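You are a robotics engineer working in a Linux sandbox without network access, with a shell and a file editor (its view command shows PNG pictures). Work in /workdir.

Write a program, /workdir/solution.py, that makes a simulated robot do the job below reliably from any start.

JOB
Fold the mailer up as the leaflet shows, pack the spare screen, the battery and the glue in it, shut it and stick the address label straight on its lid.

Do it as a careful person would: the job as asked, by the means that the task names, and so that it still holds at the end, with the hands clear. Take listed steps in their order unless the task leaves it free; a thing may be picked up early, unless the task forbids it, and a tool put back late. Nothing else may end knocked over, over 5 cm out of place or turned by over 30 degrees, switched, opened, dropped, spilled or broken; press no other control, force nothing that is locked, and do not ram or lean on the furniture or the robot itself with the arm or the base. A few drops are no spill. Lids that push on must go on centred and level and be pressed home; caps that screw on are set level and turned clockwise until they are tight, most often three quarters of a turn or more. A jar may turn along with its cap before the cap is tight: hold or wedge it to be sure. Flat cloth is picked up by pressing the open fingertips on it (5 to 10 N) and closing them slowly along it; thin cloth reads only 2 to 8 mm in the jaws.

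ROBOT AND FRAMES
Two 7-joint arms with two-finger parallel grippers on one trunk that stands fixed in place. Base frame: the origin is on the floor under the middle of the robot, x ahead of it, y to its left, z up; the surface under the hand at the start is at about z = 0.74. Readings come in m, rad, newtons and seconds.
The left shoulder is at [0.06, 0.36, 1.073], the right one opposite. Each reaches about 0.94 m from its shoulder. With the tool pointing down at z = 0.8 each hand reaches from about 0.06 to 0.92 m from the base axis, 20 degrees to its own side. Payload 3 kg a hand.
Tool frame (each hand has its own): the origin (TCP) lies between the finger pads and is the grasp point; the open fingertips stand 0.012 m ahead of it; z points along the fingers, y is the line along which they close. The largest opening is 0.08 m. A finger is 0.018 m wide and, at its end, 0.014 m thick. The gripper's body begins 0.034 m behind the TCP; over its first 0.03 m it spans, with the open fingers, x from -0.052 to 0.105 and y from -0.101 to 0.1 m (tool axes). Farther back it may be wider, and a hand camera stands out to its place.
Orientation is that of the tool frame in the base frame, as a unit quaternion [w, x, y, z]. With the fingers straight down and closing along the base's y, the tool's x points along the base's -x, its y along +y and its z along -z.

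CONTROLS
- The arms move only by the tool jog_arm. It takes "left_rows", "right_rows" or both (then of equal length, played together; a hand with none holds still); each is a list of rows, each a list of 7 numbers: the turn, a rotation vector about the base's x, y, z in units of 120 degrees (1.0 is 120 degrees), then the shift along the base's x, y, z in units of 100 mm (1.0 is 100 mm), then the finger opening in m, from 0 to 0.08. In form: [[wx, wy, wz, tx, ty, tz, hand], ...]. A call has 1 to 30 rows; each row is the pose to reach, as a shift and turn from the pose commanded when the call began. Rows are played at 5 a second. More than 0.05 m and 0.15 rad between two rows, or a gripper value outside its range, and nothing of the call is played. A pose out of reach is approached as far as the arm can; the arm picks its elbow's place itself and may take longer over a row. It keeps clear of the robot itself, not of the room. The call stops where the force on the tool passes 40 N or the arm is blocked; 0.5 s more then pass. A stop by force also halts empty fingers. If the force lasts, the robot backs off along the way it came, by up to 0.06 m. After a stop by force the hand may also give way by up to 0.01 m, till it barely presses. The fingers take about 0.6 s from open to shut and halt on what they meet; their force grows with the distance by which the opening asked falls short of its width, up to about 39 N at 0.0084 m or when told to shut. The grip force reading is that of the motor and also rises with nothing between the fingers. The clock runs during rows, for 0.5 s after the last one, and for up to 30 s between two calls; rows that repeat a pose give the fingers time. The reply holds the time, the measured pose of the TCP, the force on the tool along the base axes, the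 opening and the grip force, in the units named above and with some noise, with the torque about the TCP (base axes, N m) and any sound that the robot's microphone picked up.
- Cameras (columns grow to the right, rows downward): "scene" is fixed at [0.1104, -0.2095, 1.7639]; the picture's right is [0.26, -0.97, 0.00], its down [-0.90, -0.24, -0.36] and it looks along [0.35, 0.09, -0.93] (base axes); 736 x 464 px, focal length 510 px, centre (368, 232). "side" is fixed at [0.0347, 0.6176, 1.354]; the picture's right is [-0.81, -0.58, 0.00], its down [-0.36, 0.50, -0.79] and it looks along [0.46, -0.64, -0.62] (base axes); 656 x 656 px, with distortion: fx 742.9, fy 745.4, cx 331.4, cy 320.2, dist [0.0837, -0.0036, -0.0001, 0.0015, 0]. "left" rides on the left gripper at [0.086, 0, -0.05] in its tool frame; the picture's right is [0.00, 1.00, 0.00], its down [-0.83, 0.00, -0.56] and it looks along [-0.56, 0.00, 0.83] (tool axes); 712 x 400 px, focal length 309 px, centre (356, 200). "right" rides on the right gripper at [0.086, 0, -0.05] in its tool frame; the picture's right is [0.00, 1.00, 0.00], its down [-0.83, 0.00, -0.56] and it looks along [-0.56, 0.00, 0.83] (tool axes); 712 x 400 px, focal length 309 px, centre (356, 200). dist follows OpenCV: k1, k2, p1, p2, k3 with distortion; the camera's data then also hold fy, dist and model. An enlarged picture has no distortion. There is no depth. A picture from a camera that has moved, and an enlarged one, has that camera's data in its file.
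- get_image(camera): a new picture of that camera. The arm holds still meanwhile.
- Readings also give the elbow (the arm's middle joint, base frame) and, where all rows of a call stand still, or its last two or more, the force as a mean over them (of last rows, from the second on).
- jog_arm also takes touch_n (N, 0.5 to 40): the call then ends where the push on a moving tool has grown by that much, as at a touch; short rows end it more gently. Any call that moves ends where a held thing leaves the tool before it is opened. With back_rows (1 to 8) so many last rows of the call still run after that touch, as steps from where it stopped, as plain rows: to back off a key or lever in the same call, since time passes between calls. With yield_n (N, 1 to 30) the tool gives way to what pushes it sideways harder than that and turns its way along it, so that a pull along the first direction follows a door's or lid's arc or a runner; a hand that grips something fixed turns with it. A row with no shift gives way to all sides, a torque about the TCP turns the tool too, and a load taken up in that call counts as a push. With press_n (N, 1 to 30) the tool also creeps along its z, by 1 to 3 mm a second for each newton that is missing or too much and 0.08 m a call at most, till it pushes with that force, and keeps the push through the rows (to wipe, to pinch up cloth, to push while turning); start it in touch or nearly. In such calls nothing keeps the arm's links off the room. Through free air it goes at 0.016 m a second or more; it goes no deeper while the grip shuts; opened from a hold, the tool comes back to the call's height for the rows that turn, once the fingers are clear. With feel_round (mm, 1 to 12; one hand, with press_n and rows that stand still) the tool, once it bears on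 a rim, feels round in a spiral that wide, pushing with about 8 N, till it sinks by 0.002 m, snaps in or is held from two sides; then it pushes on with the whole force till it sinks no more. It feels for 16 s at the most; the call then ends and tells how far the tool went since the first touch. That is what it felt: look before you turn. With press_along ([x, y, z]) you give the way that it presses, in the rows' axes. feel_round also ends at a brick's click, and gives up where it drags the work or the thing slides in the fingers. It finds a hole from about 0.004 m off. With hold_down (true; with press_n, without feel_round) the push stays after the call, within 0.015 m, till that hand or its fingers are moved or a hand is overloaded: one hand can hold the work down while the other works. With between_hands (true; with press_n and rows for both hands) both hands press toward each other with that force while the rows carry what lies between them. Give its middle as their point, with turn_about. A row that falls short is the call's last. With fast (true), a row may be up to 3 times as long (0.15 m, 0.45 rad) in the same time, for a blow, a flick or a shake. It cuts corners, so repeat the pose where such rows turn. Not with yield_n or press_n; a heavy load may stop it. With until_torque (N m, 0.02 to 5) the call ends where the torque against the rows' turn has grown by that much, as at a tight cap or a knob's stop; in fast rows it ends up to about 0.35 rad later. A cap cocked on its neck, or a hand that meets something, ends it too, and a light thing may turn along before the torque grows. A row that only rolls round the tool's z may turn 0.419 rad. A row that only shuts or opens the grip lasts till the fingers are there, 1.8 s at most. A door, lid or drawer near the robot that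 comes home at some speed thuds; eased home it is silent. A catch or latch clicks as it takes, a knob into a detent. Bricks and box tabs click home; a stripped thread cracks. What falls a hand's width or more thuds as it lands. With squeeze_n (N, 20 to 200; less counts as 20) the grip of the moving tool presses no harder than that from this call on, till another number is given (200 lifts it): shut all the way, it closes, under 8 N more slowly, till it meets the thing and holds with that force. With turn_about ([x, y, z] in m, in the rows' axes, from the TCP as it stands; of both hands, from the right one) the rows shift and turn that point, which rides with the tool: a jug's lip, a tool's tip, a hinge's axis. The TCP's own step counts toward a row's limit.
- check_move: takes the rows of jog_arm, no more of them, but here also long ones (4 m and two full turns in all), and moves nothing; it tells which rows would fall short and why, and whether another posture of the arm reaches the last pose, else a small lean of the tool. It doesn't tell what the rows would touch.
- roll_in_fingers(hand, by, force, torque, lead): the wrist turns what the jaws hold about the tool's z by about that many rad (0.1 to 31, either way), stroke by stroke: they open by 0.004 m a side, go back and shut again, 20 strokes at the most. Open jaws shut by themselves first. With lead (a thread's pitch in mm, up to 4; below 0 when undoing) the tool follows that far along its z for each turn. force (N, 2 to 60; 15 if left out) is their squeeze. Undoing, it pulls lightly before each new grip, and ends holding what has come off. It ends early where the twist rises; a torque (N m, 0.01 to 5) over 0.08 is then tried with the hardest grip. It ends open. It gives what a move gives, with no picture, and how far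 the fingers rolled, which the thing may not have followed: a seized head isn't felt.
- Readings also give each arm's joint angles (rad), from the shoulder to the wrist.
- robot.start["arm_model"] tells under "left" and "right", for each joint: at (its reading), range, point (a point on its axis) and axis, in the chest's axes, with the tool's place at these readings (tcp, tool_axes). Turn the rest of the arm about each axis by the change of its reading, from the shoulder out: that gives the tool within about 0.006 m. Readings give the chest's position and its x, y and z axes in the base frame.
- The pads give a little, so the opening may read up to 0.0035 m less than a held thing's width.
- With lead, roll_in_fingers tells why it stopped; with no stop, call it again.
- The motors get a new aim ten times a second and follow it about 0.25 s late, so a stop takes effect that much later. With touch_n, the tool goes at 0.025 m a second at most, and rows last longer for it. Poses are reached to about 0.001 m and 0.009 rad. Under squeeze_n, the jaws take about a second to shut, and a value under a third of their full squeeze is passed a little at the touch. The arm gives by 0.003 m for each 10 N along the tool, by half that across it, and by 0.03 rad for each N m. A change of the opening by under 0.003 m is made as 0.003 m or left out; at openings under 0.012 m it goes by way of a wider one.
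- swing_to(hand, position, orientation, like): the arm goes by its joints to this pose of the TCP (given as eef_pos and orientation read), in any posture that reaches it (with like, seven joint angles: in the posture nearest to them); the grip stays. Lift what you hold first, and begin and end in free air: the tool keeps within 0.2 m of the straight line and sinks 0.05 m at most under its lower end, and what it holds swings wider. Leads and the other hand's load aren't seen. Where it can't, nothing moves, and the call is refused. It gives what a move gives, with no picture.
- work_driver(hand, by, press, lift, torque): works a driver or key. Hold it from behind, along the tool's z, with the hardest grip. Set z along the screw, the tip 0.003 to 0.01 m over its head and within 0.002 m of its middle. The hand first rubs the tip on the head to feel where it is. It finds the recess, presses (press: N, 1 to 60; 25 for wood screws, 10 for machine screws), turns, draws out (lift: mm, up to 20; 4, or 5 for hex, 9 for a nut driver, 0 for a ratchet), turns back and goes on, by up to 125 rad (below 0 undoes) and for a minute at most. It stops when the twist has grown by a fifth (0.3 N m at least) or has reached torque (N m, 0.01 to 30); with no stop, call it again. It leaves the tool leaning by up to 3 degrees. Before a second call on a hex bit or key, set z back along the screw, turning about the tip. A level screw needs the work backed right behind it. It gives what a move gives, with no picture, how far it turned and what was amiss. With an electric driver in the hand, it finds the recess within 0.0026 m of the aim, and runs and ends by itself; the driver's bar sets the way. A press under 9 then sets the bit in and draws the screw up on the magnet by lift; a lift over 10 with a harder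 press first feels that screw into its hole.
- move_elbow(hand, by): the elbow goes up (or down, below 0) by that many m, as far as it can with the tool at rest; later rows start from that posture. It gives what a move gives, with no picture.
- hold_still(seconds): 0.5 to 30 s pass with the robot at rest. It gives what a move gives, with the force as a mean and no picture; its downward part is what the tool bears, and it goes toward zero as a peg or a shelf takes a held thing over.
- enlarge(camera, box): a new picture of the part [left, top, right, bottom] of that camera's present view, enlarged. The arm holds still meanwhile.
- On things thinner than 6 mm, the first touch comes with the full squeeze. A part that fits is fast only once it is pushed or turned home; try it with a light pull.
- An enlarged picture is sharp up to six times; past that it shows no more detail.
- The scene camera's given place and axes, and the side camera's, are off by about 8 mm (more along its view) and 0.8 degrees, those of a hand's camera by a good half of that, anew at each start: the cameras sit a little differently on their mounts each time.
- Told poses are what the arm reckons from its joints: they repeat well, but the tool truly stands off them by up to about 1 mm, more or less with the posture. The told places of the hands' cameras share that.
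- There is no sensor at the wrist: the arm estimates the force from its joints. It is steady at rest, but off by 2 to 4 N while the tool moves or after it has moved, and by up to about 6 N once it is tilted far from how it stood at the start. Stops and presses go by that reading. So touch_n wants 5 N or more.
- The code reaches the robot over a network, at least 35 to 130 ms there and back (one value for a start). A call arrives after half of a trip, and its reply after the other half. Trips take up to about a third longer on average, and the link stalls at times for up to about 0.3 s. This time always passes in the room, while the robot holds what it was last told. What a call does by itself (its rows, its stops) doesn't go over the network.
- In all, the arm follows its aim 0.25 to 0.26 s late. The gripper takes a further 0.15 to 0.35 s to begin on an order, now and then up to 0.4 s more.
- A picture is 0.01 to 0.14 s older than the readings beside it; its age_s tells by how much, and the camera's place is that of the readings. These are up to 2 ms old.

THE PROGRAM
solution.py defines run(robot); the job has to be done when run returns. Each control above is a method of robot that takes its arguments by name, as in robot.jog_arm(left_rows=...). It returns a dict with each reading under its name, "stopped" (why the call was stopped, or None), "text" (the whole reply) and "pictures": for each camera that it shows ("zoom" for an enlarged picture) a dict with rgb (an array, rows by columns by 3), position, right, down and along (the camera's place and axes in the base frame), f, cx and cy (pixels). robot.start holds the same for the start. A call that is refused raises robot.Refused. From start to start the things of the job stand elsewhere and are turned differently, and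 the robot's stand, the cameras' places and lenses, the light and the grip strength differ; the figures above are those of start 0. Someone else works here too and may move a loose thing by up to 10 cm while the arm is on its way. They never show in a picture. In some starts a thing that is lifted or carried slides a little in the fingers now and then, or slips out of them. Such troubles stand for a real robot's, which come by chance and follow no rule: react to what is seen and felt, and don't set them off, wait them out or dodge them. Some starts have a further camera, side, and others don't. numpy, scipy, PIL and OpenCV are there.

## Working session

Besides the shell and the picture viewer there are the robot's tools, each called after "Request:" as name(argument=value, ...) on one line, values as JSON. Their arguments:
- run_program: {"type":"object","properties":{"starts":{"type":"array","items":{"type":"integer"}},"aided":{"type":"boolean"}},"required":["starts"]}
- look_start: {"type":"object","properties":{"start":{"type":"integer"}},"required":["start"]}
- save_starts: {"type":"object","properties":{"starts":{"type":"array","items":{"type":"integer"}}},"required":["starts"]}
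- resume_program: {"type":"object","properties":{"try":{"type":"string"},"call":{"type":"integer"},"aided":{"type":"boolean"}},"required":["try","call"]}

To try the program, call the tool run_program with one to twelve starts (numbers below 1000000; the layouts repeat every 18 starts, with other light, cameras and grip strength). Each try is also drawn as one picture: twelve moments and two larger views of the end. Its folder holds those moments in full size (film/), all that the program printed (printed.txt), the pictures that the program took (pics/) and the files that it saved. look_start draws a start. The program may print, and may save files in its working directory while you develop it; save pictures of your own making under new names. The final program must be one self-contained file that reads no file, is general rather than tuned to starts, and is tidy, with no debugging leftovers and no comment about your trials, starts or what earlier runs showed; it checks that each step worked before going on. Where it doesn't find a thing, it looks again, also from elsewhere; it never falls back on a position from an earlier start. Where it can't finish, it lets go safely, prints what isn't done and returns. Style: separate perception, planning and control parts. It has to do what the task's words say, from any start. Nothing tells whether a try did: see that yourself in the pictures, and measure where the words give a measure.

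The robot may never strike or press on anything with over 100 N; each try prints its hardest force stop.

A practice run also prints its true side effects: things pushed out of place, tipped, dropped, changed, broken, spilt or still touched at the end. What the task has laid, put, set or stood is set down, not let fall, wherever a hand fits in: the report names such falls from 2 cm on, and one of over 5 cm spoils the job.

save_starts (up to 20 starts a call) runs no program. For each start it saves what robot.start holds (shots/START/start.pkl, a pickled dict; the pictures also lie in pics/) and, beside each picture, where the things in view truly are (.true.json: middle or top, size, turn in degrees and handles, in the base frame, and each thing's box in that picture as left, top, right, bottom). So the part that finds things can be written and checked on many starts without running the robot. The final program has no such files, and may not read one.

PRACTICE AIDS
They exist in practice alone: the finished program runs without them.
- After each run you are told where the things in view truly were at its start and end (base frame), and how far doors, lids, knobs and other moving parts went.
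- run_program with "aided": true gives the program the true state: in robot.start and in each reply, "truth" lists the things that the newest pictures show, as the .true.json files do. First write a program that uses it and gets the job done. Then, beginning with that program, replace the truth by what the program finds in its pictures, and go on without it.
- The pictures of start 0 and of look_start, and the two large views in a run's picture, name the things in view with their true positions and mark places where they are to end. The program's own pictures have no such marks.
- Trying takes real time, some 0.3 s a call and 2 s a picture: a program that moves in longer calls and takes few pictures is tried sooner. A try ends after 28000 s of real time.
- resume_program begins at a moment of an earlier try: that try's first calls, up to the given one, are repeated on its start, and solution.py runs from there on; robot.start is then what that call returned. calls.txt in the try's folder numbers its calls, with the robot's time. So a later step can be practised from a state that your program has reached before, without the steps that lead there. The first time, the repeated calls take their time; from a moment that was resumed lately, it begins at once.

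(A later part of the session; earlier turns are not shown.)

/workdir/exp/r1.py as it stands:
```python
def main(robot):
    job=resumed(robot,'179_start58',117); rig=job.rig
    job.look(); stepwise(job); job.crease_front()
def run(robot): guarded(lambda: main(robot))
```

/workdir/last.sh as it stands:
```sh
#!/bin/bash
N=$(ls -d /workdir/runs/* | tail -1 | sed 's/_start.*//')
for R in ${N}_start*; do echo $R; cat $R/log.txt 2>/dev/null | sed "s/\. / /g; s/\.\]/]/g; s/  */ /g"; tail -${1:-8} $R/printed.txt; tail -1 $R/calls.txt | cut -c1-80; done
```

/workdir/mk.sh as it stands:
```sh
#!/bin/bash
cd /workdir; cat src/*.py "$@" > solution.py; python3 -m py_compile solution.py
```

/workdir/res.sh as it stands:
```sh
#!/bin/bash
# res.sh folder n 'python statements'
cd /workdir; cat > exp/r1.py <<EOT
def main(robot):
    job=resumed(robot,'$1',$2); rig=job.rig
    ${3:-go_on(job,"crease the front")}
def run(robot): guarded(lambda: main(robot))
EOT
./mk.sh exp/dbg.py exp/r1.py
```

```bash
cd /workdir; cut -c1-260 runs/183_start64/log.txt | head -90; ls runs/183_start64
```

```text
survey [-1. -1. -1.] [-1. -1. -0.] [-0. -1. -0.] [ 2. -1. -0.] [-2. -2. -1.] places (490, 20, 13) (470, 140, 7)
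#7 set_aside battery
#17 set_down battery
#28 set_aside glue
#38 set_down glue
#49 set_aside spare screen
#59 set_down spare screen
#80 look 454,0,-152 s0.96 err -1,-1,-1  |F4
#80 carry_by_corners
#105 look 431,18,-109 s0.96 err -1,-1,-1  |F4
#105 carry_by_corners
#126 look 429,15,-74 s0.96 err -2,-1,-0  |F4
#126 carry_by_corners
#143 look 430,14,-60 s0.96 err -2,-1,-0  |F6 lim(0.13, 'lq4#133')
#143 carry_by_corners
#174 look 473,22,-2 s0.96 err -0,-2,-0  |F5 lim(0.14, 'lq4#159')
#174 carry_by_corners
#191 look 487,22,1 s0.96 err -1,-1,-1  |F4
#191 crease_front
#207 look 486,17,1 s0.96 err -1,-2,0 F=16(16) |F23
#207 crease_tuck
#223 look 485,17,1 s0.96 err -2,-2,0 F=17(16) T=10(10) |F25 lim(0.07, 'lq7#212')
#223 fold_back
#227 press_wall_down left back
#243 look 486,14,0 s0.94 err -1,-2,-1 B=91(91) LID=8(7) Lbe=-22(-20) Rbe=-20(-20) |F21
#243 fold_front
#246 press_wall_down right front
#262 look 487,16,1 s0.91 err -0,-2,-0 F=93(89) Lfe=-16(-15) Rfe=-16(-15) |F23
#262 carry_by_tuck
#281 look 471,138,-90 s0.93 err -1,-1,-0  |F3
#281 fold_back_ear left
#301 look 471,137,-90 s0.93 err -1,-2,-0 B=77 Lfe=-30(-32) Lbe=95(90) |F18
#301 fold_front_ear left
#317 look 473,137,-90 s0.93 err -1,-2,-0 F=77(77) Lfe=91(91) Lbe=95(90) |F15
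#317 fold_back_ear right
#337 look 474,138,-90 s0.93 err -1,-2,-0 B=75 Lbe=95(90) Rfe=-22(-23) Rbe=92(82) |F22 lim(0.1, 'rq5#324')
#337 fold_front_ear right
#353 look 474,138,-90 s0.93 err -2,-2,-0 F=76(75) Lbe=95(89) Rfe=96(92) Rbe=92(82) |F22
#353 straighten_front
#370 look 475,138,-90 s0.93 err -1,-2,0 F=90(90) Lbe=95(89) Rbe=92(82) |F22
#370 straighten_back
#386 look 475,139,-90 s0.92 err -1,-1,0 B=89(89) LID=7(6) Lbe=95(89) Rbe=92(82) |F19
#386 crease_linings
#406 look 475,136,-90 s0.92 err -1,-2,0 Low=-2(0) Liw=30(29) Lbe=95(89) Row=-0(0) Riw=28(28) Rbe=92(82) |F16
#406 lock_sides
#406 raise_sides
#409 press_lining_home right
rim -2/23
#468 press_lining_home left
rim -1/-1
#537 look 450,305,-92 s0.93 err -0,1,-0 F=81(80) B=79(79) LID=4(5) Low=70 Ltop=60 Liw=60(69) Lfe=90(79) Lbe=95(70) Row=1 Rtop=5 Riw=14(23) Rbe=92(82) |F4
#537 carry_by_tuck
  #539 ['right hand out of reach, approached as far as the arm can: row 19 (row 19: the arm would meet the other arm; short by 0.019 m and 0.0 rad)']
#539 withdraw
  #541 ['right hand out of reach, approached as far as the arm can: row 5 (row 5: the arm is stretched; short by 0.008 m and 0.0 rad)']
#554 look 449,303,-92 s0.91 err -1,-1,-0 Liw=60(69) Lfe=90(79) Lbe=95(70) Riw=15(23) Rbe=92(82) |F4 gap(18, 'blade/blade#539')
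#554 carry_by_tuck
  #556 ['right hand out of reach, approached as far as the arm can: row 19 (row 19: the arm would meet the other arm; short by 0.018 m and 0.0 rad)']
#556 withdraw
#571 look 449,303,-92 s0.91 err -1,-1,-0 Liw=60(69) Lfe=90(79) Lbe=95(70) Riw=15(23) Rbe=92(82) |F4 gap(19, 'blade/blade#556')
#571 carry_by_tuck
  #573 ['right hand out of reach, approached as far as the arm can: row 19 (row 19: the arm would meet the other arm; short by 0.018 m and 0.0 rad)']
#573 withdraw
  #575 ['right hand out of reach, approached as far as the arm can: row 5 (row 5: the arm is stretched; short by 0.008 m and 0.0 rad)']
#588 look 450,303,-92 s0.91 err -0,-1,-0 Liw=60(69) Lfe=90(79) Lbe=95(70) Riw=15(23) Rbe=92(82) |F5 gap(20, 'blade/blade#573')
#588 carry_by_tuck
  #590 ['right hand out of reach, approached as far as the arm can: row 19 (row 19: the arm would meet the other arm; short by 0.017 m and 0.0 rad)']
#590 withdraw
  #592 ['right hand out of reach, approached as far as the arm can: row 5 (row 5: the arm is stretched; short by 0.008 m and 0.0 rad)']
#605 look 449,303,-92 s0.91 err -1,-1,-0 Liw=60(69) Lfe=90(79) Lbe=95(70) Riw=15(23) Rfe=96(91) Rbe=91(82) |F4 gap(18, 'blade/blade#590')
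#605 carry_by_tuck
  #607 ['right hand out of reach, approached as far as the arm can: row 19 (row 19: the arm would meet the other arm; short by 0.018 m and 0.0 rad)']
#607 withdraw
  #609 ['right hand out of reach, approached as far as the arm can: row 5 (row 5: the arm is stretched; short by 0.016 m and 0.0 rad)']
#622 look 449,303,-92 s0.91 err -1,-1,-0 T=5(10) Liw=60(69) Lfe=90(79) Lbe=95(70) Riw=15(23) Rfe=96(91) Rbe=91(82) |F4 gap(18, 'blade/blade#607')
#622 carry_by_tuck
  #624 ['right hand out of reach, approached as far as the arm can: row 19 (row 19: the arm is stretched; short by 0.019 m and 0.0 rad)']
#624 withdraw
  #626 ['right hand out of reach, approached as far as the arm can: row 4 (row 4: the arm is stretched; short by 0.007 m and 0.0 rad)']
#639 look 449,303,-92 s0.91 err -1,-1,-0 T=5(10) Liw=60(69) Lfe=90(79) Lbe=95(70) Riw=15(23) Rfe=97(91) Rbe=91(82) |F3 gap(17, 'blade/blade#624')
#639 carry_by_tuck
  #641 ['right hand out of reach, approached as far as the arm can: row 19 (row 19: the arm is stretched; short by 0.019 m and 0.0 rad)']
#641 withdraw
  #643 ['right hand out of reach, approached as far as the arm can: row 5 (row 5: the arm is stretched; short by 0.016 m and 0.0 rad)']
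#656 look 449,303,-92 s0.91 err -1,-1,-0 T=4(10) Liw=60(69) Lfe=90(79) Lbe=95(70) Riw=15(23) Rfe=97(91) Rbe=90(82) |F3 gap(17, 'blade/blade#641')
#656 carry_by_tuck
  #658 ['right hand out of reach, approached as far as the arm can: row 19 (row 19: the arm is stretched; short by 0.02 m and 0.0 rad)']
#658 withdraw
  #660 ['right hand out of reach, approached as far as the arm can: row 4 (row 4: the arm is stretched; short by 0.008 m and 0.0 rad)']
#673 look 449,303,-92 s0.91 err -1,-1,-0 T=5(10) Liw=60(69) Lfe=90(79) Lbe=95(70) Riw=15(23) Rfe=97(91) Rbe=90(82) |F4 gap(19, 'blade/blade#658')
calls.txt
film
film.png
log.txt
pics
printed.txt
solution.py
state105.pkl
state126.pkl
state143.pkl
state174.pkl
state191.pkl
state207.pkl
state223.pkl
state243.pkl
state262.pkl
state281.pkl
state301.pkl
state317.pkl
state337.pkl
state353.pkl
state370.pkl
state386.pkl
state406.pkl
state537.pkl
state554.pkl
state571.pkl
state588.pkl
state605.pkl
state622.pkl
state639.pkl
state656.pkl
state673.pkl
state690.pkl
state7.pkl
state707.pkl
state724.pkl
state741.pkl
state80.pkl
table.npz
truth105.pkl
truth126.pkl
truth143.pkl
truth174.pkl
truth191.pkl
truth207.pkl
truth223.pkl
truth243.pkl
truth262.pkl
truth281.pkl
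truth301.pkl
truth317.pkl
truth337.pkl
truth353.pkl
truth370.pkl
truth386.pkl
truth406.pkl
truth537.pkl
truth554.pkl
truth571.pkl
truth588.pkl
truth605.pkl
truth622.pkl
truth639.pkl
truth656.pkl
truth673.pkl
truth690.pkl
truth707.pkl
truth724.pkl
truth741.pkl
truth80.pkl
```

```bash
cd /workdir; sed -n 404,414p runs/183_start64/calls.txt | cut -c1-200; ./res.sh 183_start64 406 'traced(job); job.raise_sides(["right","left"]); job.rig.move=Rig.move.__get__(job.rig)'; grep -n "def tell" -A4 exp/dbg.py | head
```

```text
404 835.7 s get_image
405 835.8 s get_image
406 838.9 s jog_arm
407 843.3 s jog_arm
408 848.5 s jog_arm
409 849.5 s jog_arm
410 852.6 s jog_arm
411 853.8 s jog_arm
412 855.2 s jog_arm
413 856.0 s jog_arm
414 857.4 s jog_arm
95:def tell(job,tag=''):
96-    rig=job.rig; spy=rig.robot; f=job.mailer.frame; t=spy.T['mailer']
97-    log(f'#{spy.n}',tag,*[f'{h[0]}e{f.local(rig.measured(h).tip)-f.local(rig.aim[h].tip)}F{f.axes.T@rig.force(h)}o{rig.measured(h).opening:.1f}g{rig.reply[h+"_gripper_force"]:.0f}' for h in HANDS if norm(rig.force(h))>5.5],
98-        f"box{f.local(np.array(t['centre'])*1000-(0,0,740))}y{wrap(t['yaw']-f.yaw):.0f}t{t['tilt']}",spy.angles(spy.n),f'gap{spy.gap}' if spy.gap[0]<40 else ''); spy.gap=(999,'')
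99-def go_on(job,first):
```

View /workdir/runs/183_start64/film.png

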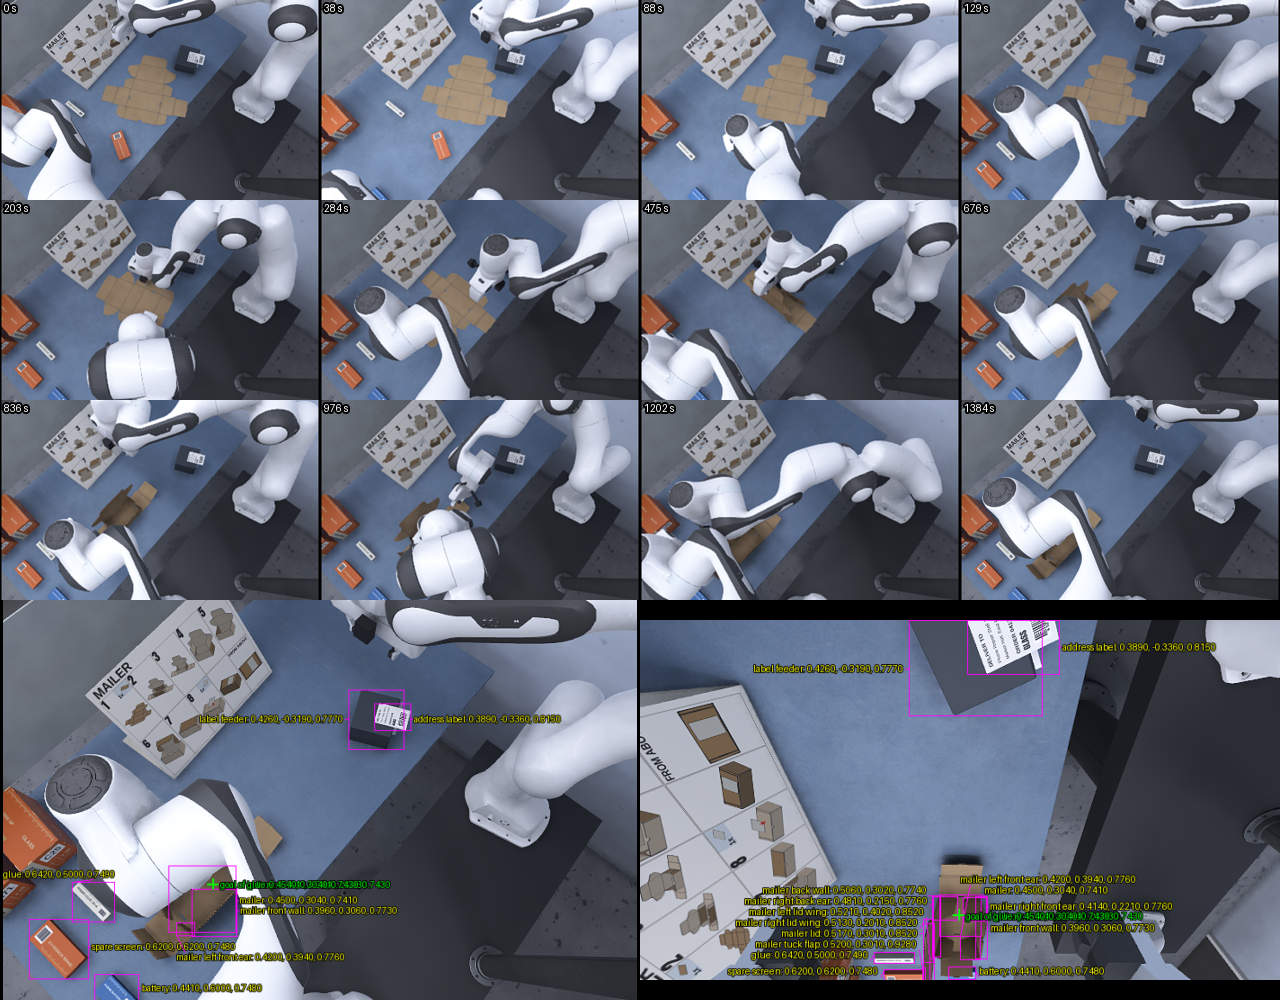

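```bash
cd /workdir; ./res.sh 183_start64 406 'stepwise(job); job.raise_sides(["right","left"])'
```

```text
(no output)
```

Request:
resume_program(try="183_start64", call=406, aided=true)

```text
start 64: the program ran to its end; ended at 867 s after 15 calls; force stops 0; side effects: order mailer right side is still touched; order mailer right inner is still touched; order mailer left side is still touched; order mailer left inner is still touched; picture: runs/184_start64/film.png
truly, at the start (base frame, m): mailer middle [0.455, 0.001, 0.741], turned -151.0 degrees; spare screen middle [0.39, 0.249, 0.748], turned -26.0 degrees; mailer inside top [0.457, -0.002, 0.743], turned -151.0 degrees; battery middle [0.448, 0.439, 0.748], turned 153.0 degrees; glue middle [0.692, 0.268, 0.749], turned -177.0 degrees; address label middle [0.389, -0.336, 0.815], turned -65.0 degrees; mailer left lid wing middle [0.621, -0.092, 0.741], turned to 0.0 degrees (shut 90.0, open 0.0); mailer lid middle [0.533, -0.14, 0.741], turned to -0.0 degrees (shut 90.0, open 0.0); mailer tuck flap middle [0.569, -0.207, 0.741], turned to -0.0 degrees (shut 90.0, open 0.0); mailer leaflet middle [0.84, -0.047, 0.873], turned -86.0 degrees; mailer left back ear middle [0.587, -0.018, 0.741], turned to 0.0 degrees (shut 90.0, open 0.0); mailer back wall middle [0.495, -0.07, 0.741], turned to -0.0 degrees (shut 90.0, open 0.0); mailer right lid wing middle [0.444, -0.188, 0.741], turned to 0.0 degrees (shut 90.0, open 0.0); mailer left outer wall middle [0.562, 0.059, 0.741], turned to -0.0 degrees (shut 90.0, open 0.0); mailer right back ear middle [0.4, -0.12, 0.741], turned to 0.0 degrees (shut 90.0, open 0.0); mailer left wall top middle [0.593, 0.077, 0.741], turned to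 -0.0 degrees (shut 90.0, open 0.0)
truly, at the end (base frame, m): mailer middle [0.478, 0.136, 0.741], turned -90.0 degrees; spare screen middle [0.62, 0.62, 0.748], turned 0.0 degrees; mailer inside top [0.482, 0.136, 0.743], turned -90.0 degrees; battery middle [0.441, 0.6, 0.748], turned -179.0 degrees; glue middle [0.642, 0.5, 0.749], turned -180.0 degrees; address label middle [0.389, -0.336, 0.815], turned -65.0 degrees; mailer left wall top middle [0.478, 0.226, 0.81], turned to 5.4 degrees (shut 90.0, open 0.0); mailer right wall top middle [0.479, 0.045, 0.81], turned to 5.6 degrees (shut 90.0, open 0.0); mailer left inner wall middle [0.478, 0.195, 0.82], turned to 73.0 degrees (shut 90.0, open 0.0); mailer right inner wall middle [0.478, 0.077, 0.819], turned to 75.9 degrees (shut 90.0, open 0.0); mailer right front ear middle [0.451, 0.052, 0.773], turned to 91.5 degrees (shut 90.0, open 0.0); mailer left front ear middle [0.45, 0.221, 0.773], turned to 91.1 degrees (shut 90.0, open 0.0); mailer right outer wall middle [0.479, 0.047, 0.774], turned to 87.3 degrees (shut 90.0, open 0.0); mailer left outer wall middle [0.478, 0.225, 0.774], turned to 88.8 degrees (shut 90.0, open 0.0); mailer left back ear middle [0.507, 0.222, 0.774], turned to 89.3 degrees (shut 90.0, open 0.0); mailer right back ear middle [0.508, 0.051, 0.774], turned to 89.0 degrees (shut 90.0, open 0.0)
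truly, parts that move: mailer left lid wing turns from 90 (shut) to 0 (open) degrees: 0 at the start, 0 to 0.2 on the way, -0 at the end; mailer lid turns from 90 (shut) to 0 (open) degrees: -0 at the start, -0 to 14.7 on the way, 5.8 at the end; mailer tuck flap turns from 90 (shut) to 0 (open) degrees: -0 at the start, -0.1 to 32.7 on the way, 10.2 at the end; mailer left back ear turns from 90 (shut) to 0 (open) degrees: 0 at the start, -39.4 to 151.7 on the way, 89.3 at the end; mailer back wall turns from 90 (shut) to 0 (open) degrees: -0 at the start, -0 to 150.9 on the way, 89.2 at the end; mailer right lid wing turns from 90 (shut) to 0 (open) degrees: 0 at the start, 0 to 0.1 on the way, 0 at the end; mailer left outer wall turns from 90 (shut) to 0 (open) degrees: -0 at the start, -0.3 to 88.8 on the way, 88.8 at the end; mailer right back ear turns from 90 (shut) to 0 (open) degrees: 0 at the start, -39.4 to 137.1 on the way, 89 at the end
```

```bash
cd /workdir; ./last.sh 3 | cut -c1-260
```

```text
/workdir/runs/184_start64
#407 raise_sides
#408 l[258 -16 126] r[258 -16 126] F~88 box[-1 2 2]y-0t0 Lfe=91 Liw=29 Riw=28 Rfe=92 
#409 l[258 -16 46] r[258 -16 46] F~88 B~87 box[-1 2 2]y-0t0 Lfe=91 Liw=29 Riw=28 Rfe=92 Rbe=82 
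#410 l[238 -16 8] r[238 -16 8] F~88 B~88 box[-1 2 2]y-0t0 Lfe=91 Lbe=89 Liw=29 Riw=28 Rfe=92 Rbe=82 
#411 l[238 -16 8] r[238 -16 8] F~88 B~88 box[-1 2 2]y-0t0 Lfe=91 Lbe=89 Liw=29 Riw=28 Rfe=92 Rbe=82 
#412 l[231 -16 18] r[231 -16 18] F~88 B~88 box[-1 2 2]y-0t0 Lfe=91 Lbe=89 Liw=29 Riw=28 Rfe=92 Rbe=82 
#413 l[220 -16 31] r[220 -16 31] F~88 B~88 box[0 3 1]y-0t0 Lfe=91 Lbe=89 Liw=35 Riw=35 Ltop=2 Rfe=92 Rbe=82 
#414 l[204 -16 43] r[204 -16 43] F~89 B~88 box[0 3 2]y-0t0 Lfe=91 Lbe=89 Liw=44 Low=5 Riw=44 Ltop=5 Rtop=5 Row=4 Rfe=92 Rbe=82 
#415 l[187 -16 55] r[187 -16 55] F~89 B~88 box[0 3 1]y-0t0 Lfe=91 Lbe=89 Liw=55 Low=8 Riw=56 Ltop=8 Rtop=8 Row=7 Rfe=92 Rbe=82 
#416 l[175 -16 58] r[175 -16 58] F~88 B~88 box[0 3 2]y-0t0 Lfe=91 Lbe=89 Liw=65 Low=14 Riw=67 Ltop=12 Rtop=11 Row=14 Rfe=92 Rbe=82 
#417 l[159 -16 59] r[159 -16 59] F~88 B~88 box[1 3 1]y-0t0 Lfe=91 Lbe=89 Liw=73 Low=26 Riw=76 Ltop=12 Rtop=12 Row=26 Rfe=92 Rbe=82 
#418 l[130 -16 61] r[130 -16 61] F~88 B~87 box[0 3 1]y-0t0 Lfe=91 Lbe=89 Liw=85 Low=39 Riw=85 Ltop=12 Rtop=12 Row=39 Rfe=92 Rbe=82 
#419 l[104 -16 62] r[104 -16 62] F~88 B~86 box[0 3 1]y-0t0 Lfe=91 Lbe=89 Liw=92 Low=54 Riw=91 Ltop=11 Rtop=11 Row=55 Rfe=92 Rbe=84 
#420 l[ 87 -16 64] r[ 87 -16 64] F~88 B~85 box[0 3 1]y-0t0 Lfe=91 Lbe=89 Liw=87 Low=70 Riw=88 Ltop=8 Rtop=8 Row=70 Rfe=92 Rbe=86 
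#421 l[ 74 -16 65] r[ 74 -16 65] F~89 B~86 box[0 3 1]y-0t0 Lfe=91 Lbe=89 Liw=73 Low=89 Riw=76 Ltop=5 Rtop=6 Row=87 Rfe=92 Rbe=89 
421 866.8 s jog_arm
```

```bash
cd /workdir; ./res.sh 183_start64 406 'traced(job); job.raise_sides(["right","left"]); pl=Side(job.mailer,"left"); rig.go("left",pl.claw(*Side.BACKING),step=12); pl=Side(job.mailer,"right"); rig.go("right",*[pl.claw(*at) for at in (pl.WALL_UP[-1], *pl.LINING_DOWN)],pl.pinch(40,24),step=8)'
```

```text
(no output)
```

Request:
resume_program(try="183_start64", call=406, aided=true)

```text
start 64: the program ran to its end; ended at 863 s after 5 calls; force stops 0; side effects: order mailer right side is still touched; order mailer right inner is still touched; order mailer left inner is still touched; picture: runs/185_start64/film.png
truly, at the start (base frame, m): mailer middle [0.455, 0.001, 0.741], turned -151.0 degrees; spare screen middle [0.39, 0.249, 0.748], turned -26.0 degrees; mailer inside top [0.457, -0.002, 0.743], turned -151.0 degrees; battery middle [0.448, 0.439, 0.748], turned 153.0 degrees; glue middle [0.692, 0.268, 0.749], turned -177.0 degrees; address label middle [0.389, -0.336, 0.815], turned -65.0 degrees; mailer left lid wing middle [0.621, -0.092, 0.741], turned to 0.0 degrees (shut 90.0, open 0.0); mailer lid middle [0.533, -0.14, 0.741], turned to -0.0 degrees (shut 90.0, open 0.0); mailer tuck flap middle [0.569, -0.207, 0.741], turned to -0.0 degrees (shut 90.0, open 0.0); mailer leaflet middle [0.84, -0.047, 0.873], turned -86.0 degrees; mailer left back ear middle [0.587, -0.018, 0.741], turned to 0.0 degrees (shut 90.0, open 0.0); mailer back wall middle [0.495, -0.07, 0.741], turned to -0.0 degrees (shut 90.0, open 0.0); mailer right lid wing middle [0.444, -0.188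, 0.741], turned to 0.0 degrees (shut 90.0, open 0.0); mailer left outer wall middle [0.562, 0.059, 0.741], turned to -0.0 degrees (shut 90.0, open 0.0); mailer right back ear middle [0.4, -0.12, 0.741], turned to 0.0 degrees (shut 90.0, open 0.0); mailer left wall top middle [0.593, 0.077, 0.741], turned to -0.0 degrees (shut 90.0, open 0.0)
truly, at the end (base frame, m): mailer middle [0.479, 0.129, 0.741], turned -89.0 degrees; spare screen middle [0.62, 0.62, 0.748], turned 0.0 degrees; mailer inside top [0.483, 0.129, 0.743], turned -89.0 degrees; battery middle [0.441, 0.6, 0.748], turned -179.0 degrees; glue middle [0.642, 0.5, 0.749], turned -180.0 degrees; address label middle [0.389, -0.336, 0.815], turned -65.0 degrees; mailer left wall top middle [0.478, 0.228, 0.809], turned to 4.9 degrees (shut 90.0, open 0.0); mailer right front ear middle [0.452, 0.043, 0.773], turned to 89.8 degrees (shut 90.0, open 0.0); mailer right inner wall middle [0.479, 0.058, 0.786], turned to 140.3 degrees (shut 90.0, open 0.0); mailer right wall top middle [0.48, 0.041, 0.81], turned to 9.1 degrees (shut 90.0, open 0.0); mailer right outer wall middle [0.48, 0.04, 0.774], turned to 90.3 degrees (shut 90.0, open 0.0); mailer left inner wall middle [0.478, 0.201, 0.829], turned to 63.7 degrees (shut 90.0, open 0.0); mailer left front ear middle [0.45, 0.213, 0.773], turned to 91.0 degrees (shut 90.0, open 0.0); mailer left outer wall middle [0.478, 0.222, 0.774], turned to 80.5 degrees (shut 90.0, open 0.0); mailer right back ear middle [0.509, 0.044, 0.774], turned to 89.8 degrees (shut 90.0, open 0.0); mailer left back ear middle [0.508, 0.214, 0.774], turned to 89.0 degrees (shut 90.0, open 0.0)
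truly, parts that move: mailer left lid wing turns from 90 (shut) to 0 (open) degrees: 0 at the start, 0 to 0 on the way, -0 at the end; mailer lid turns from 90 (shut) to 0 (open) degrees: -0 at the start, -0 to 5.8 on the way, 5.8 at the end; mailer tuck flap turns from 90 (shut) to 0 (open) degrees: -0 at the start, -0 to 10.2 on the way, 10.2 at the end; mailer left back ear turns from 90 (shut) to 0 (open) degrees: 0 at the start, 0 to 89.2 on the way, 89 at the end; mailer back wall turns from 90 (shut) to 0 (open) degrees: -0 at the start, -0 to -0 on the way, -0 at the end; mailer right lid wing turns from 90 (shut) to 0 (open) degrees: 0 at the start, 0 to 0 on the way, 0 at the end; mailer left outer wall turns from 90 (shut) to 0 (open) degrees: -0 at the start, -0 to 87.6 on the way, 80.5 at the end; mailer right back ear turns from 90 (shut) to 0 (open) degrees: 0 at the start, 0 to 89.8 on the way, 89.8 at the end
```

```bash
cd /workdir; ./last.sh 3 | cut -c1-260
```

```text
/workdir/runs/185_start64
#407 raise_sides
#408 l[238 -16 8] r[238 -16 8] box[-1 2 2]y-0t0 Lfe=91 Lbe=89 Liw=29 Riw=28 Rfe=92 Rbe=82 
#409 l[ 74 -16 65] r[ 74 -16 65] box[0 4 1]y-0t0 Lfe=91 Lbe=89 Liw=73 Low=88 Riw=75 Ltop=6 Rtop=6 Row=88 Rfe=92 Rbe=89 
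#410 l[ 77 -16 70] box[0 4 1]y-0t0 Lfe=91 Lbe=89 Liw=60 Low=86 Riw=75 Ltop=4 Rtop=6 Row=88 Rfe=92 Rbe=89 
#411 r[ 85 -16 40] box[7 4 1]y1t0 Lfe=91 Lbe=89 Liw=64 Low=80 Riw=140 Ltop=5 Rtop=9 Row=90 Rfe=90 Rbe=90 
411 862.9 s jog_arm
```

```bash
cd /workdir; cat > solution.py <<'E'
def run(robot):
    for c in ('left','right'): robot.get_image(camera=c)
E
```

```text
(no output)
```

Request:
resume_program(try="183_start64", call=410)

```text
start 64: the program ran to its end; ended at 863 s after 2 calls; force stops 0; side effects: order mailer right side is still touched; order mailer right inner is still touched; order mailer left inner is still touched; picture: runs/186_start64/film.png
truly, at the start (base frame, m): mailer middle [0.455, 0.001, 0.741], turned -151.0 degrees; spare screen middle [0.39, 0.249, 0.748], turned -26.0 degrees; mailer inside top [0.457, -0.002, 0.743], turned -151.0 degrees; battery middle [0.448, 0.439, 0.748], turned 153.0 degrees; glue middle [0.692, 0.268, 0.749], turned -177.0 degrees; address label middle [0.389, -0.336, 0.815], turned -65.0 degrees; mailer left lid wing middle [0.621, -0.092, 0.741], turned to 0.0 degrees (shut 90.0, open 0.0); mailer lid middle [0.533, -0.14, 0.741], turned to -0.0 degrees (shut 90.0, open 0.0); mailer tuck flap middle [0.569, -0.207, 0.741], turned to -0.0 degrees (shut 90.0, open 0.0); mailer leaflet middle [0.84, -0.047, 0.873], turned -86.0 degrees; mailer left back ear middle [0.587, -0.018, 0.741], turned to 0.0 degrees (shut 90.0, open 0.0); mailer back wall middle [0.495, -0.07, 0.741], turned to -0.0 degrees (shut 90.0, open 0.0); mailer right lid wing middle [0.444, -0.188, 0.741], turned to 0.0 degrees (shut 90.0, open 0.0); mailer left outer wall middle [0.562, 0.059, 0.741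], turned to -0.0 degrees (shut 90.0, open 0.0); mailer right back ear middle [0.4, -0.12, 0.741], turned to 0.0 degrees (shut 90.0, open 0.0); mailer left wall top middle [0.593, 0.077, 0.741], turned to -0.0 degrees (shut 90.0, open 0.0)
truly, at the end (base frame, m): mailer middle [0.478, 0.128, 0.741], turned -89.0 degrees; spare screen middle [0.62, 0.62, 0.748], turned 0.0 degrees; mailer inside top [0.482, 0.128, 0.743], turned -89.0 degrees; battery middle [0.441, 0.6, 0.748], turned -179.0 degrees; glue middle [0.642, 0.5, 0.749], turned -180.0 degrees; address label middle [0.389, -0.336, 0.815], turned -65.0 degrees; mailer left wall top middle [0.477, 0.226, 0.809], turned to 4.7 degrees (shut 90.0, open 0.0); mailer right front ear middle [0.451, 0.043, 0.773], turned to 89.9 degrees (shut 90.0, open 0.0); mailer right inner wall middle [0.479, 0.057, 0.786], turned to 140.6 degrees (shut 90.0, open 0.0); mailer right wall top middle [0.479, 0.041, 0.81], turned to 9.2 degrees (shut 90.0, open 0.0); mailer right outer wall middle [0.479, 0.04, 0.774], turned to 90.3 degrees (shut 90.0, open 0.0); mailer left inner wall middle [0.478, 0.199, 0.829], turned to 61.3 degrees (shut 90.0, open 0.0); mailer left front ear middle [0.45, 0.213, 0.773], turned to 91.0 degrees (shut 90.0, open 0.0); mailer left outer wall middle [0.477, 0.221, 0.774], turned to 82.0 degrees (shut 90.0, open 0.0); mailer right back ear middle [0.509, 0.044, 0.774], turned to 89.9 degrees (shut 90.0, open 0.0); mailer left back ear middle [0.507, 0.214, 0.774], turned to 89.2 degrees (shut 90.0, open 0.0)
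truly, parts that move: mailer left lid wing turns from 90 (shut) to 0 (open) degrees: 0 at the start, 0 to 0 on the way, -0 at the end; mailer lid turns from 90 (shut) to 0 (open) degrees: -0 at the start, -0 to 5.8 on the way, 5.8 at the end; mailer tuck flap turns from 90 (shut) to 0 (open) degrees: -0 at the start, -0 to 10.2 on the way, 10.2 at the end; mailer left back ear turns from 90 (shut) to 0 (open) degrees: 0 at the start, 0 to 89.5 on the way, 89.2 at the end; mailer back wall turns from 90 (shut) to 0 (open) degrees: -0 at the start, -0 to -0 on the way, -0 at the end; mailer right lid wing turns from 90 (shut) to 0 (open) degrees: 0 at the start, 0 to 0 on the way, 0 at the end; mailer left outer wall turns from 90 (shut) to 0 (open) degrees: -0 at the start, -0 to 89.9 on the way, 82 at the end; mailer right back ear turns from 90 (shut) to 0 (open) degrees: 0 at the start, 0 to 89.9 on the way, 89.9 at the end
```

```bash
cd /workdir; sed -n 412,430p runs/183_start64/calls.txt | tr '\n' ';'; ./res.sh 183_start64 406 'traced(job); job.raise_sides(["right","left"]); rig.go("left",Side(job.mailer,"left").claw(*Side.BACKING),step=12); job.press_lining_home("right")'
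```

```text
412 855.2 s jog_arm;413 856.0 s jog_arm;414 857.4 s jog_arm;415 858.4 s jog_arm;416 859.3 s jog_arm;417 860.1 s jog_arm;418 861.3 s jog_arm;419 862.5 s jog_arm;420 864.0 s jog_arm;421 865.0 s jog_arm;422 865.8 s jog_arm;423 866.6 s jog_arm;424 868.0 s jog_arm;425 869.3 s jog_arm;426 870.7 s jog_arm;427 871.7 s jog_arm;428 872.5 s jog_arm;429 873.4 s jog_arm;430 875.0 s jog_arm;
```

Request:
resume_program(try="183_start64", call=406, aided=true)

```text
start 64: the program ran to its end; ended at 905 s after 40 calls; force stops 0; side effects: order mailer right side is still touched; order mailer left side is still touched; order mailer left inner is still touched; picture: runs/187_start64/film.png
truly, at the start (base frame, m): mailer middle [0.455, 0.001, 0.741], turned -151.0 degrees; spare screen middle [0.39, 0.249, 0.748], turned -26.0 degrees; mailer inside top [0.457, -0.002, 0.743], turned -151.0 degrees; battery middle [0.448, 0.439, 0.748], turned 153.0 degrees; glue middle [0.692, 0.268, 0.749], turned -177.0 degrees; address label middle [0.389, -0.336, 0.815], turned -65.0 degrees; mailer left lid wing middle [0.621, -0.092, 0.741], turned to 0.0 degrees (shut 90.0, open 0.0); mailer lid middle [0.533, -0.14, 0.741], turned to -0.0 degrees (shut 90.0, open 0.0); mailer tuck flap middle [0.569, -0.207, 0.741], turned to -0.0 degrees (shut 90.0, open 0.0); mailer leaflet middle [0.84, -0.047, 0.873], turned -86.0 degrees; mailer left back ear middle [0.587, -0.018, 0.741], turned to 0.0 degrees (shut 90.0, open 0.0); mailer back wall middle [0.495, -0.07, 0.741], turned to -0.0 degrees (shut 90.0, open 0.0); mailer right lid wing middle [0.444, -0.188, 0.741], turned to 0.0 degrees (shut 90.0, open 0.0); mailer left outer wall middle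 [0.562, 0.059, 0.741], turned to -0.0 degrees (shut 90.0, open 0.0); mailer right back ear middle [0.4, -0.12, 0.741], turned to 0.0 degrees (shut 90.0, open 0.0); mailer left wall top middle [0.593, 0.077, 0.741], turned to -0.0 degrees (shut 90.0, open 0.0)
truly, at the end (base frame, m): mailer middle [0.481, 0.135, 0.741], turned -90.0 degrees; spare screen middle [0.62, 0.62, 0.748], turned 0.0 degrees; mailer inside top [0.485, 0.135, 0.743], turned -90.0 degrees; battery middle [0.441, 0.6, 0.748], turned -179.0 degrees; glue middle [0.642, 0.5, 0.749], turned -180.0 degrees; address label middle [0.389, -0.336, 0.815], turned -65.0 degrees; mailer right wall top middle [0.482, 0.05, 0.807], turned to 87.2 degrees (shut 90.0, open 0.0); mailer left wall top middle [0.481, 0.228, 0.81], turned to 3.9 degrees (shut 90.0, open 0.0); mailer left inner wall middle [0.481, 0.201, 0.829], turned to 59.6 degrees (shut 90.0, open 0.0); mailer right front ear middle [0.454, 0.05, 0.773], turned to 89.4 degrees (shut 90.0, open 0.0); mailer right inner wall middle [0.482, 0.054, 0.775], turned to 92.2 degrees (shut 90.0, open 0.0); mailer right outer wall middle [0.482, 0.046, 0.774], turned to 89.6 degrees (shut 90.0, open 0.0); mailer left front ear middle [0.453, 0.219, 0.773], turned to 90.9 degrees (shut 90.0, open 0.0); mailer left outer wall middle [0.481, 0.226, 0.774], turned to 85.7 degrees (shut 90.0, open 0.0); mailer right back ear middle [0.51, 0.05, 0.773], turned to 89.4 degrees (shut 90.0, open 0.0); mailer left back ear middle [0.51, 0.22, 0.773], turned to 89.1 degrees (shut 90.0, open 0.0)
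truly, parts that move: mailer left lid wing turns from 90 (shut) to 0 (open) degrees: 0 at the start, 0 to 0 on the way, -0 at the end; mailer lid turns from 90 (shut) to 0 (open) degrees: -0 at the start, -0 to 5.8 on the way, 5.8 at the end; mailer tuck flap turns from 90 (shut) to 0 (open) degrees: -0 at the start, -0 to 10.2 on the way, 10.2 at the end; mailer left back ear turns from 90 (shut) to 0 (open) degrees: 0 at the start, 0 to 89.2 on the way, 89.1 at the end; mailer back wall turns from 90 (shut) to 0 (open) degrees: -0 at the start, -0 to -0 on the way, -0 at the end; mailer right lid wing turns from 90 (shut) to 0 (open) degrees: 0 at the start, 0 to 0 on the way, 0 at the end; mailer left outer wall turns from 90 (shut) to 0 (open) degrees: -0 at the start, -0 to 87.9 on the way, 85.7 at the end; mailer right back ear turns from 90 (shut) to 0 (open) degrees: 0 at the start, 0 to 90 on the way, 89.4 at the end
```

```bash
cd /workdir; ./last.sh 3 | cut -c1-200 | head -32
```

```text
/workdir/runs/187_start64
#407 raise_sides
#408 l[238 -16 8] r[238 -16 8] box[-1 2 2]y-0t0 Lfe=91 Lbe=89 Liw=29 Riw=28 Rfe=92 Rbe=82 
#409 l[ 74 -16 65] r[ 74 -16 65] box[0 4 1]y-0t0 Lfe=91 Lbe=89 Liw=73 Low=88 Riw=75 Ltop=6 Rtop=6 Row=88 Rfe=92 Rbe=89 
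#410 l[ 77 -16 70] box[0 4 1]y-0t0 Lfe=91 Lbe=89 Liw=59 Low=87 Riw=75 Ltop=4 Rtop=6 Row=88 Rfe=92 Rbe=89 
#410 press_lining_home right
#411 r[ 85 -16 40] box[8 4 1]y1t0 Lfe=91 Lbe=89 Liw=62 Low=81 Riw=141 Ltop=5 Rtop=9 Row=90 Rfe=90 Rbe=90 
#412 r[ 85 -16 28] re[2 0 4]F[ 4 -2 11]o11.4g9 box[3 5 1]y-0t0 Lfe=91 Lbe=89 Liw=62 Low=83 Riw=124 Ltop=4 Rtop=51 Row=90 Rfe=90 Rbe=90 
 #413 STOP stopped in row 1 (right hand): the held thing left the tool; the commanded pose is now the measured one
#414 r[ 85 -16 28] box[2 6 1]y-0t0 Lfe=91 Lbe=89 Liw=61 Low=85 Riw=123 Ltop=4 Rtop=54 Row=90 Rfe=90 Rbe=90 
 #415 STOP stopped in row 1 (right hand): the held thing left the tool; the commanded pose is now the measured one
#416 r[ 85 -16 25] re[-0 0 3]F[ 2 -2 7]o8.7g31 box[0 6 2]y-0t0 Lfe=91 Lbe=89 Liw=59 Low=87 Riw=121 Ltop=4 Rtop=59 Row=90 Rfe=90 Rbe=90 
#417 r[ 85 -16 18] re[-0 1 10]F[ 6 -5 23]o8.7g31 box[0 6 1]y-0t0 Lfe=91 Lbe=89 Liw=58 Low=87 Riw=120 Ltop=4 Rtop=59 Row=90 Rfe=90 Rbe=90 
#418 r[ 85 -16 18] re[-0 1 10]F[ 6 -5 23]o8.7g31 box[0 6 1]y-0t0 Lfe=91 Lbe=89 Liw=58 Low=87 Riw=120 Ltop=4 Rtop=60 Row=90 Rfe=90 Rbe=90 
#419 r[ 85 -16 18] re[-0 1 10]F[ 6 -4 23]o8.7g31 box[0 7 1]y-0t0 Lfe=91 Lbe=89 Liw=58 Low=87 Riw=120 Ltop=4 Rtop=60 Row=90 Rfe=90 Rbe=90 
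#420 r[ 85 -16 25] re[-1 1 3]F[1 0 7]o8.7g32 box[0 7 1]y-0t0 Lfe=91 Lbe=89 Liw=58 Low=87 Riw=120 Ltop=4 Rtop=60 Row=90 Rfe=90 Rbe=90 
#421 r[ 85 -16 25] re[-0 1 3]F[ 1 -1 7]o8.7g32 box[0 7 1]y-0t0 Lfe=91 Lbe=89 Liw=58 Low=87 Riw=120 Ltop=4 Rtop=60 Row=90 Rfe=90 Rbe=90 
#422 r[ 85 -16 25] box[1 7 1]y-0t0 Lfe=91 Lbe=89 Liw=59 Low=86 Riw=123 Ltop=4 Rtop=54 Row=90 Rfe=90 Rbe=90 
 #423 STOP stopped in row 3 (right hand): the held thing left the tool; the commanded pose is now the measured one
 #424 STOP stopped in row 2 (right hand): the held thing left the tool; the commanded pose is now the measured one
#425 r[ 85 -16 18] re[-1 1 9]F[ 4 -3 18]o8.9g32 box[-1 7 1]y-0t0 Lfe=91 Lbe=89 Liw=58 Low=88 Riw=116 Ltop=4 Rtop=64 Row=90 Rfe=90 Rbe=90 
#426 r[ 85 -16 17] re[-1 1 10]F[ 4 -3 21]o8.9g32 box[-1 7 1]y-0t0 Lfe=91 Lbe=89 Liw=58 Low=88 Riw=116 Ltop=4 Rtop=64 Row=90 Rfe=90 Rbe=90 
#427 r[ 85 -16 17] re[-1 1 10]F[ 4 -3 21]o8.9g32 box[-1 7 1]y-0t0 Lfe=91 Lbe=89 Liw=58 Low=88 Riw=116 Ltop=4 Rtop=64 Row=90 Rfe=90 Rbe=90 
#428 r[ 85 -16 25] box[0 7 1]y-0t0 Lfe=91 Lbe=89 Liw=58 Low=87 Riw=116 Ltop=4 Rtop=64 Row=90 Rfe=90 Rbe=90 
#429 r[ 85 -16 25] box[0 7 1]y-0t0 Lfe=91 Lbe=89 Liw=58 Low=87 Riw=116 Ltop=4 Rtop=64 Row=90 Rfe=90 Rbe=90 
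#430 r[ 85 -16 25] box[0 6 1]y-0t0 Lfe=91 Lbe=89 Liw=58 Low=87 Riw=116 Ltop=4 Rtop=63 Row=90 Rfe=90 Rbe=90 
#431 r[ 85 -16 17] re[-1 0 9]F[ 3 -4 20]o10.9g8 box[0 6 1]y-0t0 Lfe=91 Lbe=89 Liw=58 Low=87 Riw=108 Ltop=4 Rtop=69 Row=90 Rfe=90 Rbe=90 
#432 r[ 85 -16 16] re[-1 0 10]F[ 4 -4 23]o10.8g8 box[0 6 1]y-0t0 Lfe=91 Lbe=89 Liw=58 Low=87 Riw=108 Ltop=4 Rtop=69 Row=90 Rfe=90 Rbe=90 
#433 r[ 85 -16 16] re[-1 0 10]F[ 3 -4 23]o10.8g8 box[0 7 1]y-0t0 Lfe=91 Lbe=89 Liw=58 Low=87 Riw=108 Ltop=4 Rtop=69 Row=90 Rfe=90 Rbe=90 
#434 r[ 85 -16 25] box[0 6 1]y-0t0 Lfe=91 Lbe=89 Liw=59 Low=87 Riw=111 Ltop=4 Rtop=69 Row=90 Rfe=90 Rbe=90 
#435 r[ 85 -16 25] box[0 6 1]y-0t0 Lfe=91 Lbe=89 Liw=59 Low=86 Riw=111 Ltop=4 Rtop=69 Row=90 Rfe=90 Rbe=90 
#436 r[ 85 -16 25] box[0 6 1]y-0t0 Lfe=91 Lbe=89 Liw=59 Low=87 Riw=112 Ltop=4 Rtop=68 Row=90 Rfe=90 Rbe=90 
```

```bash
cd /workdir; cat > solution.py <<'E'
def run(robot):
    for c in ('left','right'): robot.get_image(camera=c)
E
ls runs/183_start64/film
```

```text
00_0s.png
01_38s.png
02_88s.png
03_129s.png
04_203s.png
05_284s.png
06_475s.png
07_676s.png
08_836s.png
09_976s.png
10_1202s.png
11_1384s.png
```

Request:
resume_program(try="183_start64", call=414)

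```text
start 64: the program ran to its end; ended at 869 s after 2 calls; force stops 0; side effects: order mailer right side is still touched; order mailer right inner is still touched; order mailer left side is still touched; order mailer left inner is still touched; order mailer right roll is still touched; picture: runs/188_start64/film.png
truly, at the start (base frame, m): mailer middle [0.455, 0.001, 0.741], turned -151.0 degrees; spare screen middle [0.39, 0.249, 0.748], turned -26.0 degrees; mailer inside top [0.457, -0.002, 0.743], turned -151.0 degrees; battery middle [0.448, 0.439, 0.748], turned 153.0 degrees; glue middle [0.692, 0.268, 0.749], turned -177.0 degrees; address label middle [0.389, -0.336, 0.815], turned -65.0 degrees; mailer left lid wing middle [0.621, -0.092, 0.741], turned to 0.0 degrees (shut 90.0, open 0.0); mailer lid middle [0.533, -0.14, 0.741], turned to -0.0 degrees (shut 90.0, open 0.0); mailer tuck flap middle [0.569, -0.207, 0.741], turned to -0.0 degrees (shut 90.0, open 0.0); mailer leaflet middle [0.84, -0.047, 0.873], turned -86.0 degrees; mailer left back ear middle [0.587, -0.018, 0.741], turned to 0.0 degrees (shut 90.0, open 0.0); mailer back wall middle [0.495, -0.07, 0.741], turned to -0.0 degrees (shut 90.0, open 0.0); mailer right lid wing middle [0.444, -0.188, 0.741], turned to 0.0 degrees (shut 90.0, open 0.0); mailer left outer wall middle [0.562, 0.059, 0.741], turned to -0.0 degrees (shut 90.0, open 0.0); mailer right back ear middle [0.4, -0.12, 0.741], turned to 0.0 degrees (shut 90.0, open 0.0); mailer left wall top middle [0.593, 0.077, 0.741], turned to -0.0 degrees (shut 90.0, open 0.0)
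truly, at the end (base frame, m): mailer middle [0.48, 0.136, 0.741], turned -90.0 degrees; spare screen middle [0.62, 0.62, 0.748], turned 0.0 degrees; mailer inside top [0.484, 0.136, 0.743], turned -90.0 degrees; battery middle [0.441, 0.6, 0.748], turned -179.0 degrees; glue middle [0.642, 0.5, 0.749], turned -180.0 degrees; address label middle [0.389, -0.336, 0.815], turned -65.0 degrees; mailer right front ear middle [0.452, 0.05, 0.773], turned to 90.0 degrees (shut 90.0, open 0.0); mailer right inner wall middle [0.48, 0.054, 0.777], turned to 109.3 degrees (shut 90.0, open 0.0); mailer right outer wall middle [0.48, 0.047, 0.774], turned to 90.1 degrees (shut 90.0, open 0.0); mailer left wall top middle [0.479, 0.227, 0.81], turned to 3.8 degrees (shut 90.0, open 0.0); mailer left inner wall middle [0.479, 0.2, 0.829], turned to 58.5 degrees (shut 90.0, open 0.0); mailer right wall top middle [0.48, 0.051, 0.808], turned to 69.1 degrees (shut 90.0, open 0.0); mailer left front ear middle [0.451, 0.22, 0.773], turned to 90.9 degrees (shut 90.0, open 0.0); mailer left outer wall middle [0.479, 0.225, 0.774], turned to 87.2 degrees (shut 90.0, open 0.0); mailer right back ear middle [0.51, 0.051, 0.774], turned to 89.6 degrees (shut 90.0, open 0.0); mailer left back ear middle [0.509, 0.221, 0.774], turned to 89.0 degrees (shut 90.0, open 0.0)
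truly, parts that move: mailer left lid wing turns from 90 (shut) to 0 (open) degrees: 0 at the start, 0 to 0 on the way, -0 at the end; mailer lid turns from 90 (shut) to 0 (open) degrees: -0 at the start, -0 to 5.8 on the way, 5.8 at the end; mailer tuck flap turns from 90 (shut) to 0 (open) degrees: -0 at the start, -0 to 10.2 on the way, 10.2 at the end; mailer left back ear turns from 90 (shut) to 0 (open) degrees: 0 at the start, 0 to 89.5 on the way, 89 at the end; mailer back wall turns from 90 (shut) to 0 (open) degrees: -0 at the start, -0 to -0 on the way, -0 at the end; mailer right lid wing turns from 90 (shut) to 0 (open) degrees: 0 at the start, 0 to 0 on the way, 0 at the end; mailer left outer wall turns from 90 (shut) to 0 (open) degrees: -0 at the start, -0 to 89.9 on the way, 87.2 at the end; mailer right back ear turns from 90 (shut) to 0 (open) degrees: 0 at the start, 0 to 90 on the way, 89.6 at the end
```

```bash
cd /workdir; awk 'NR>=408 && NR<=470 {printf "%s:%.1f ", $1, $2-p; p=$2}' runs/183_start64/calls.txt; echo; grep -c STOP runs/183_start64/log.txt; cat runs/183_start64/printed.txt | cut -c1-200 | head -5
```

```text
408:848.5 409:1.0 410:3.1 411:1.2 412:1.4 413:0.8 414:1.4 415:1.0 416:0.9 417:0.8 418:1.2 419:1.2 420:1.5 421:1.0 422:0.8 423:0.8 424:1.4 425:1.3 426:1.4 427:1.0 428:0.8 429:0.9 430:1.6 431:1.0 432:1.4 433:1.1 434:0.8 435:0.8 436:1.2 437:1.2 438:1.5 439:1.0 440:0.8 441:0.8 442:1.6 443:1.3 444:1.4 445:1.0 446:0.8 447:0.8 448:1.5 449:1.2 450:1.6 451:1.0 452:0.9 453:0.8 454:1.4 455:1.0 456:1.5 457:1.0 458:0.8 459:0.8 460:1.1 461:1.0 462:1.6 463:1.1 464:0.8 465:1.0 466:0.8 467:3.4 468:1.2 469:3.4 470:1.2 
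0
Drawing back, as a move was cut short: out of reach
Drawing back, as a move was cut short: out of reach
Drawing back, as a move was cut short: out of reach
Drawing back, as a move was cut short: out of reach
Drawing back, as a move was cut short: out of reach
```

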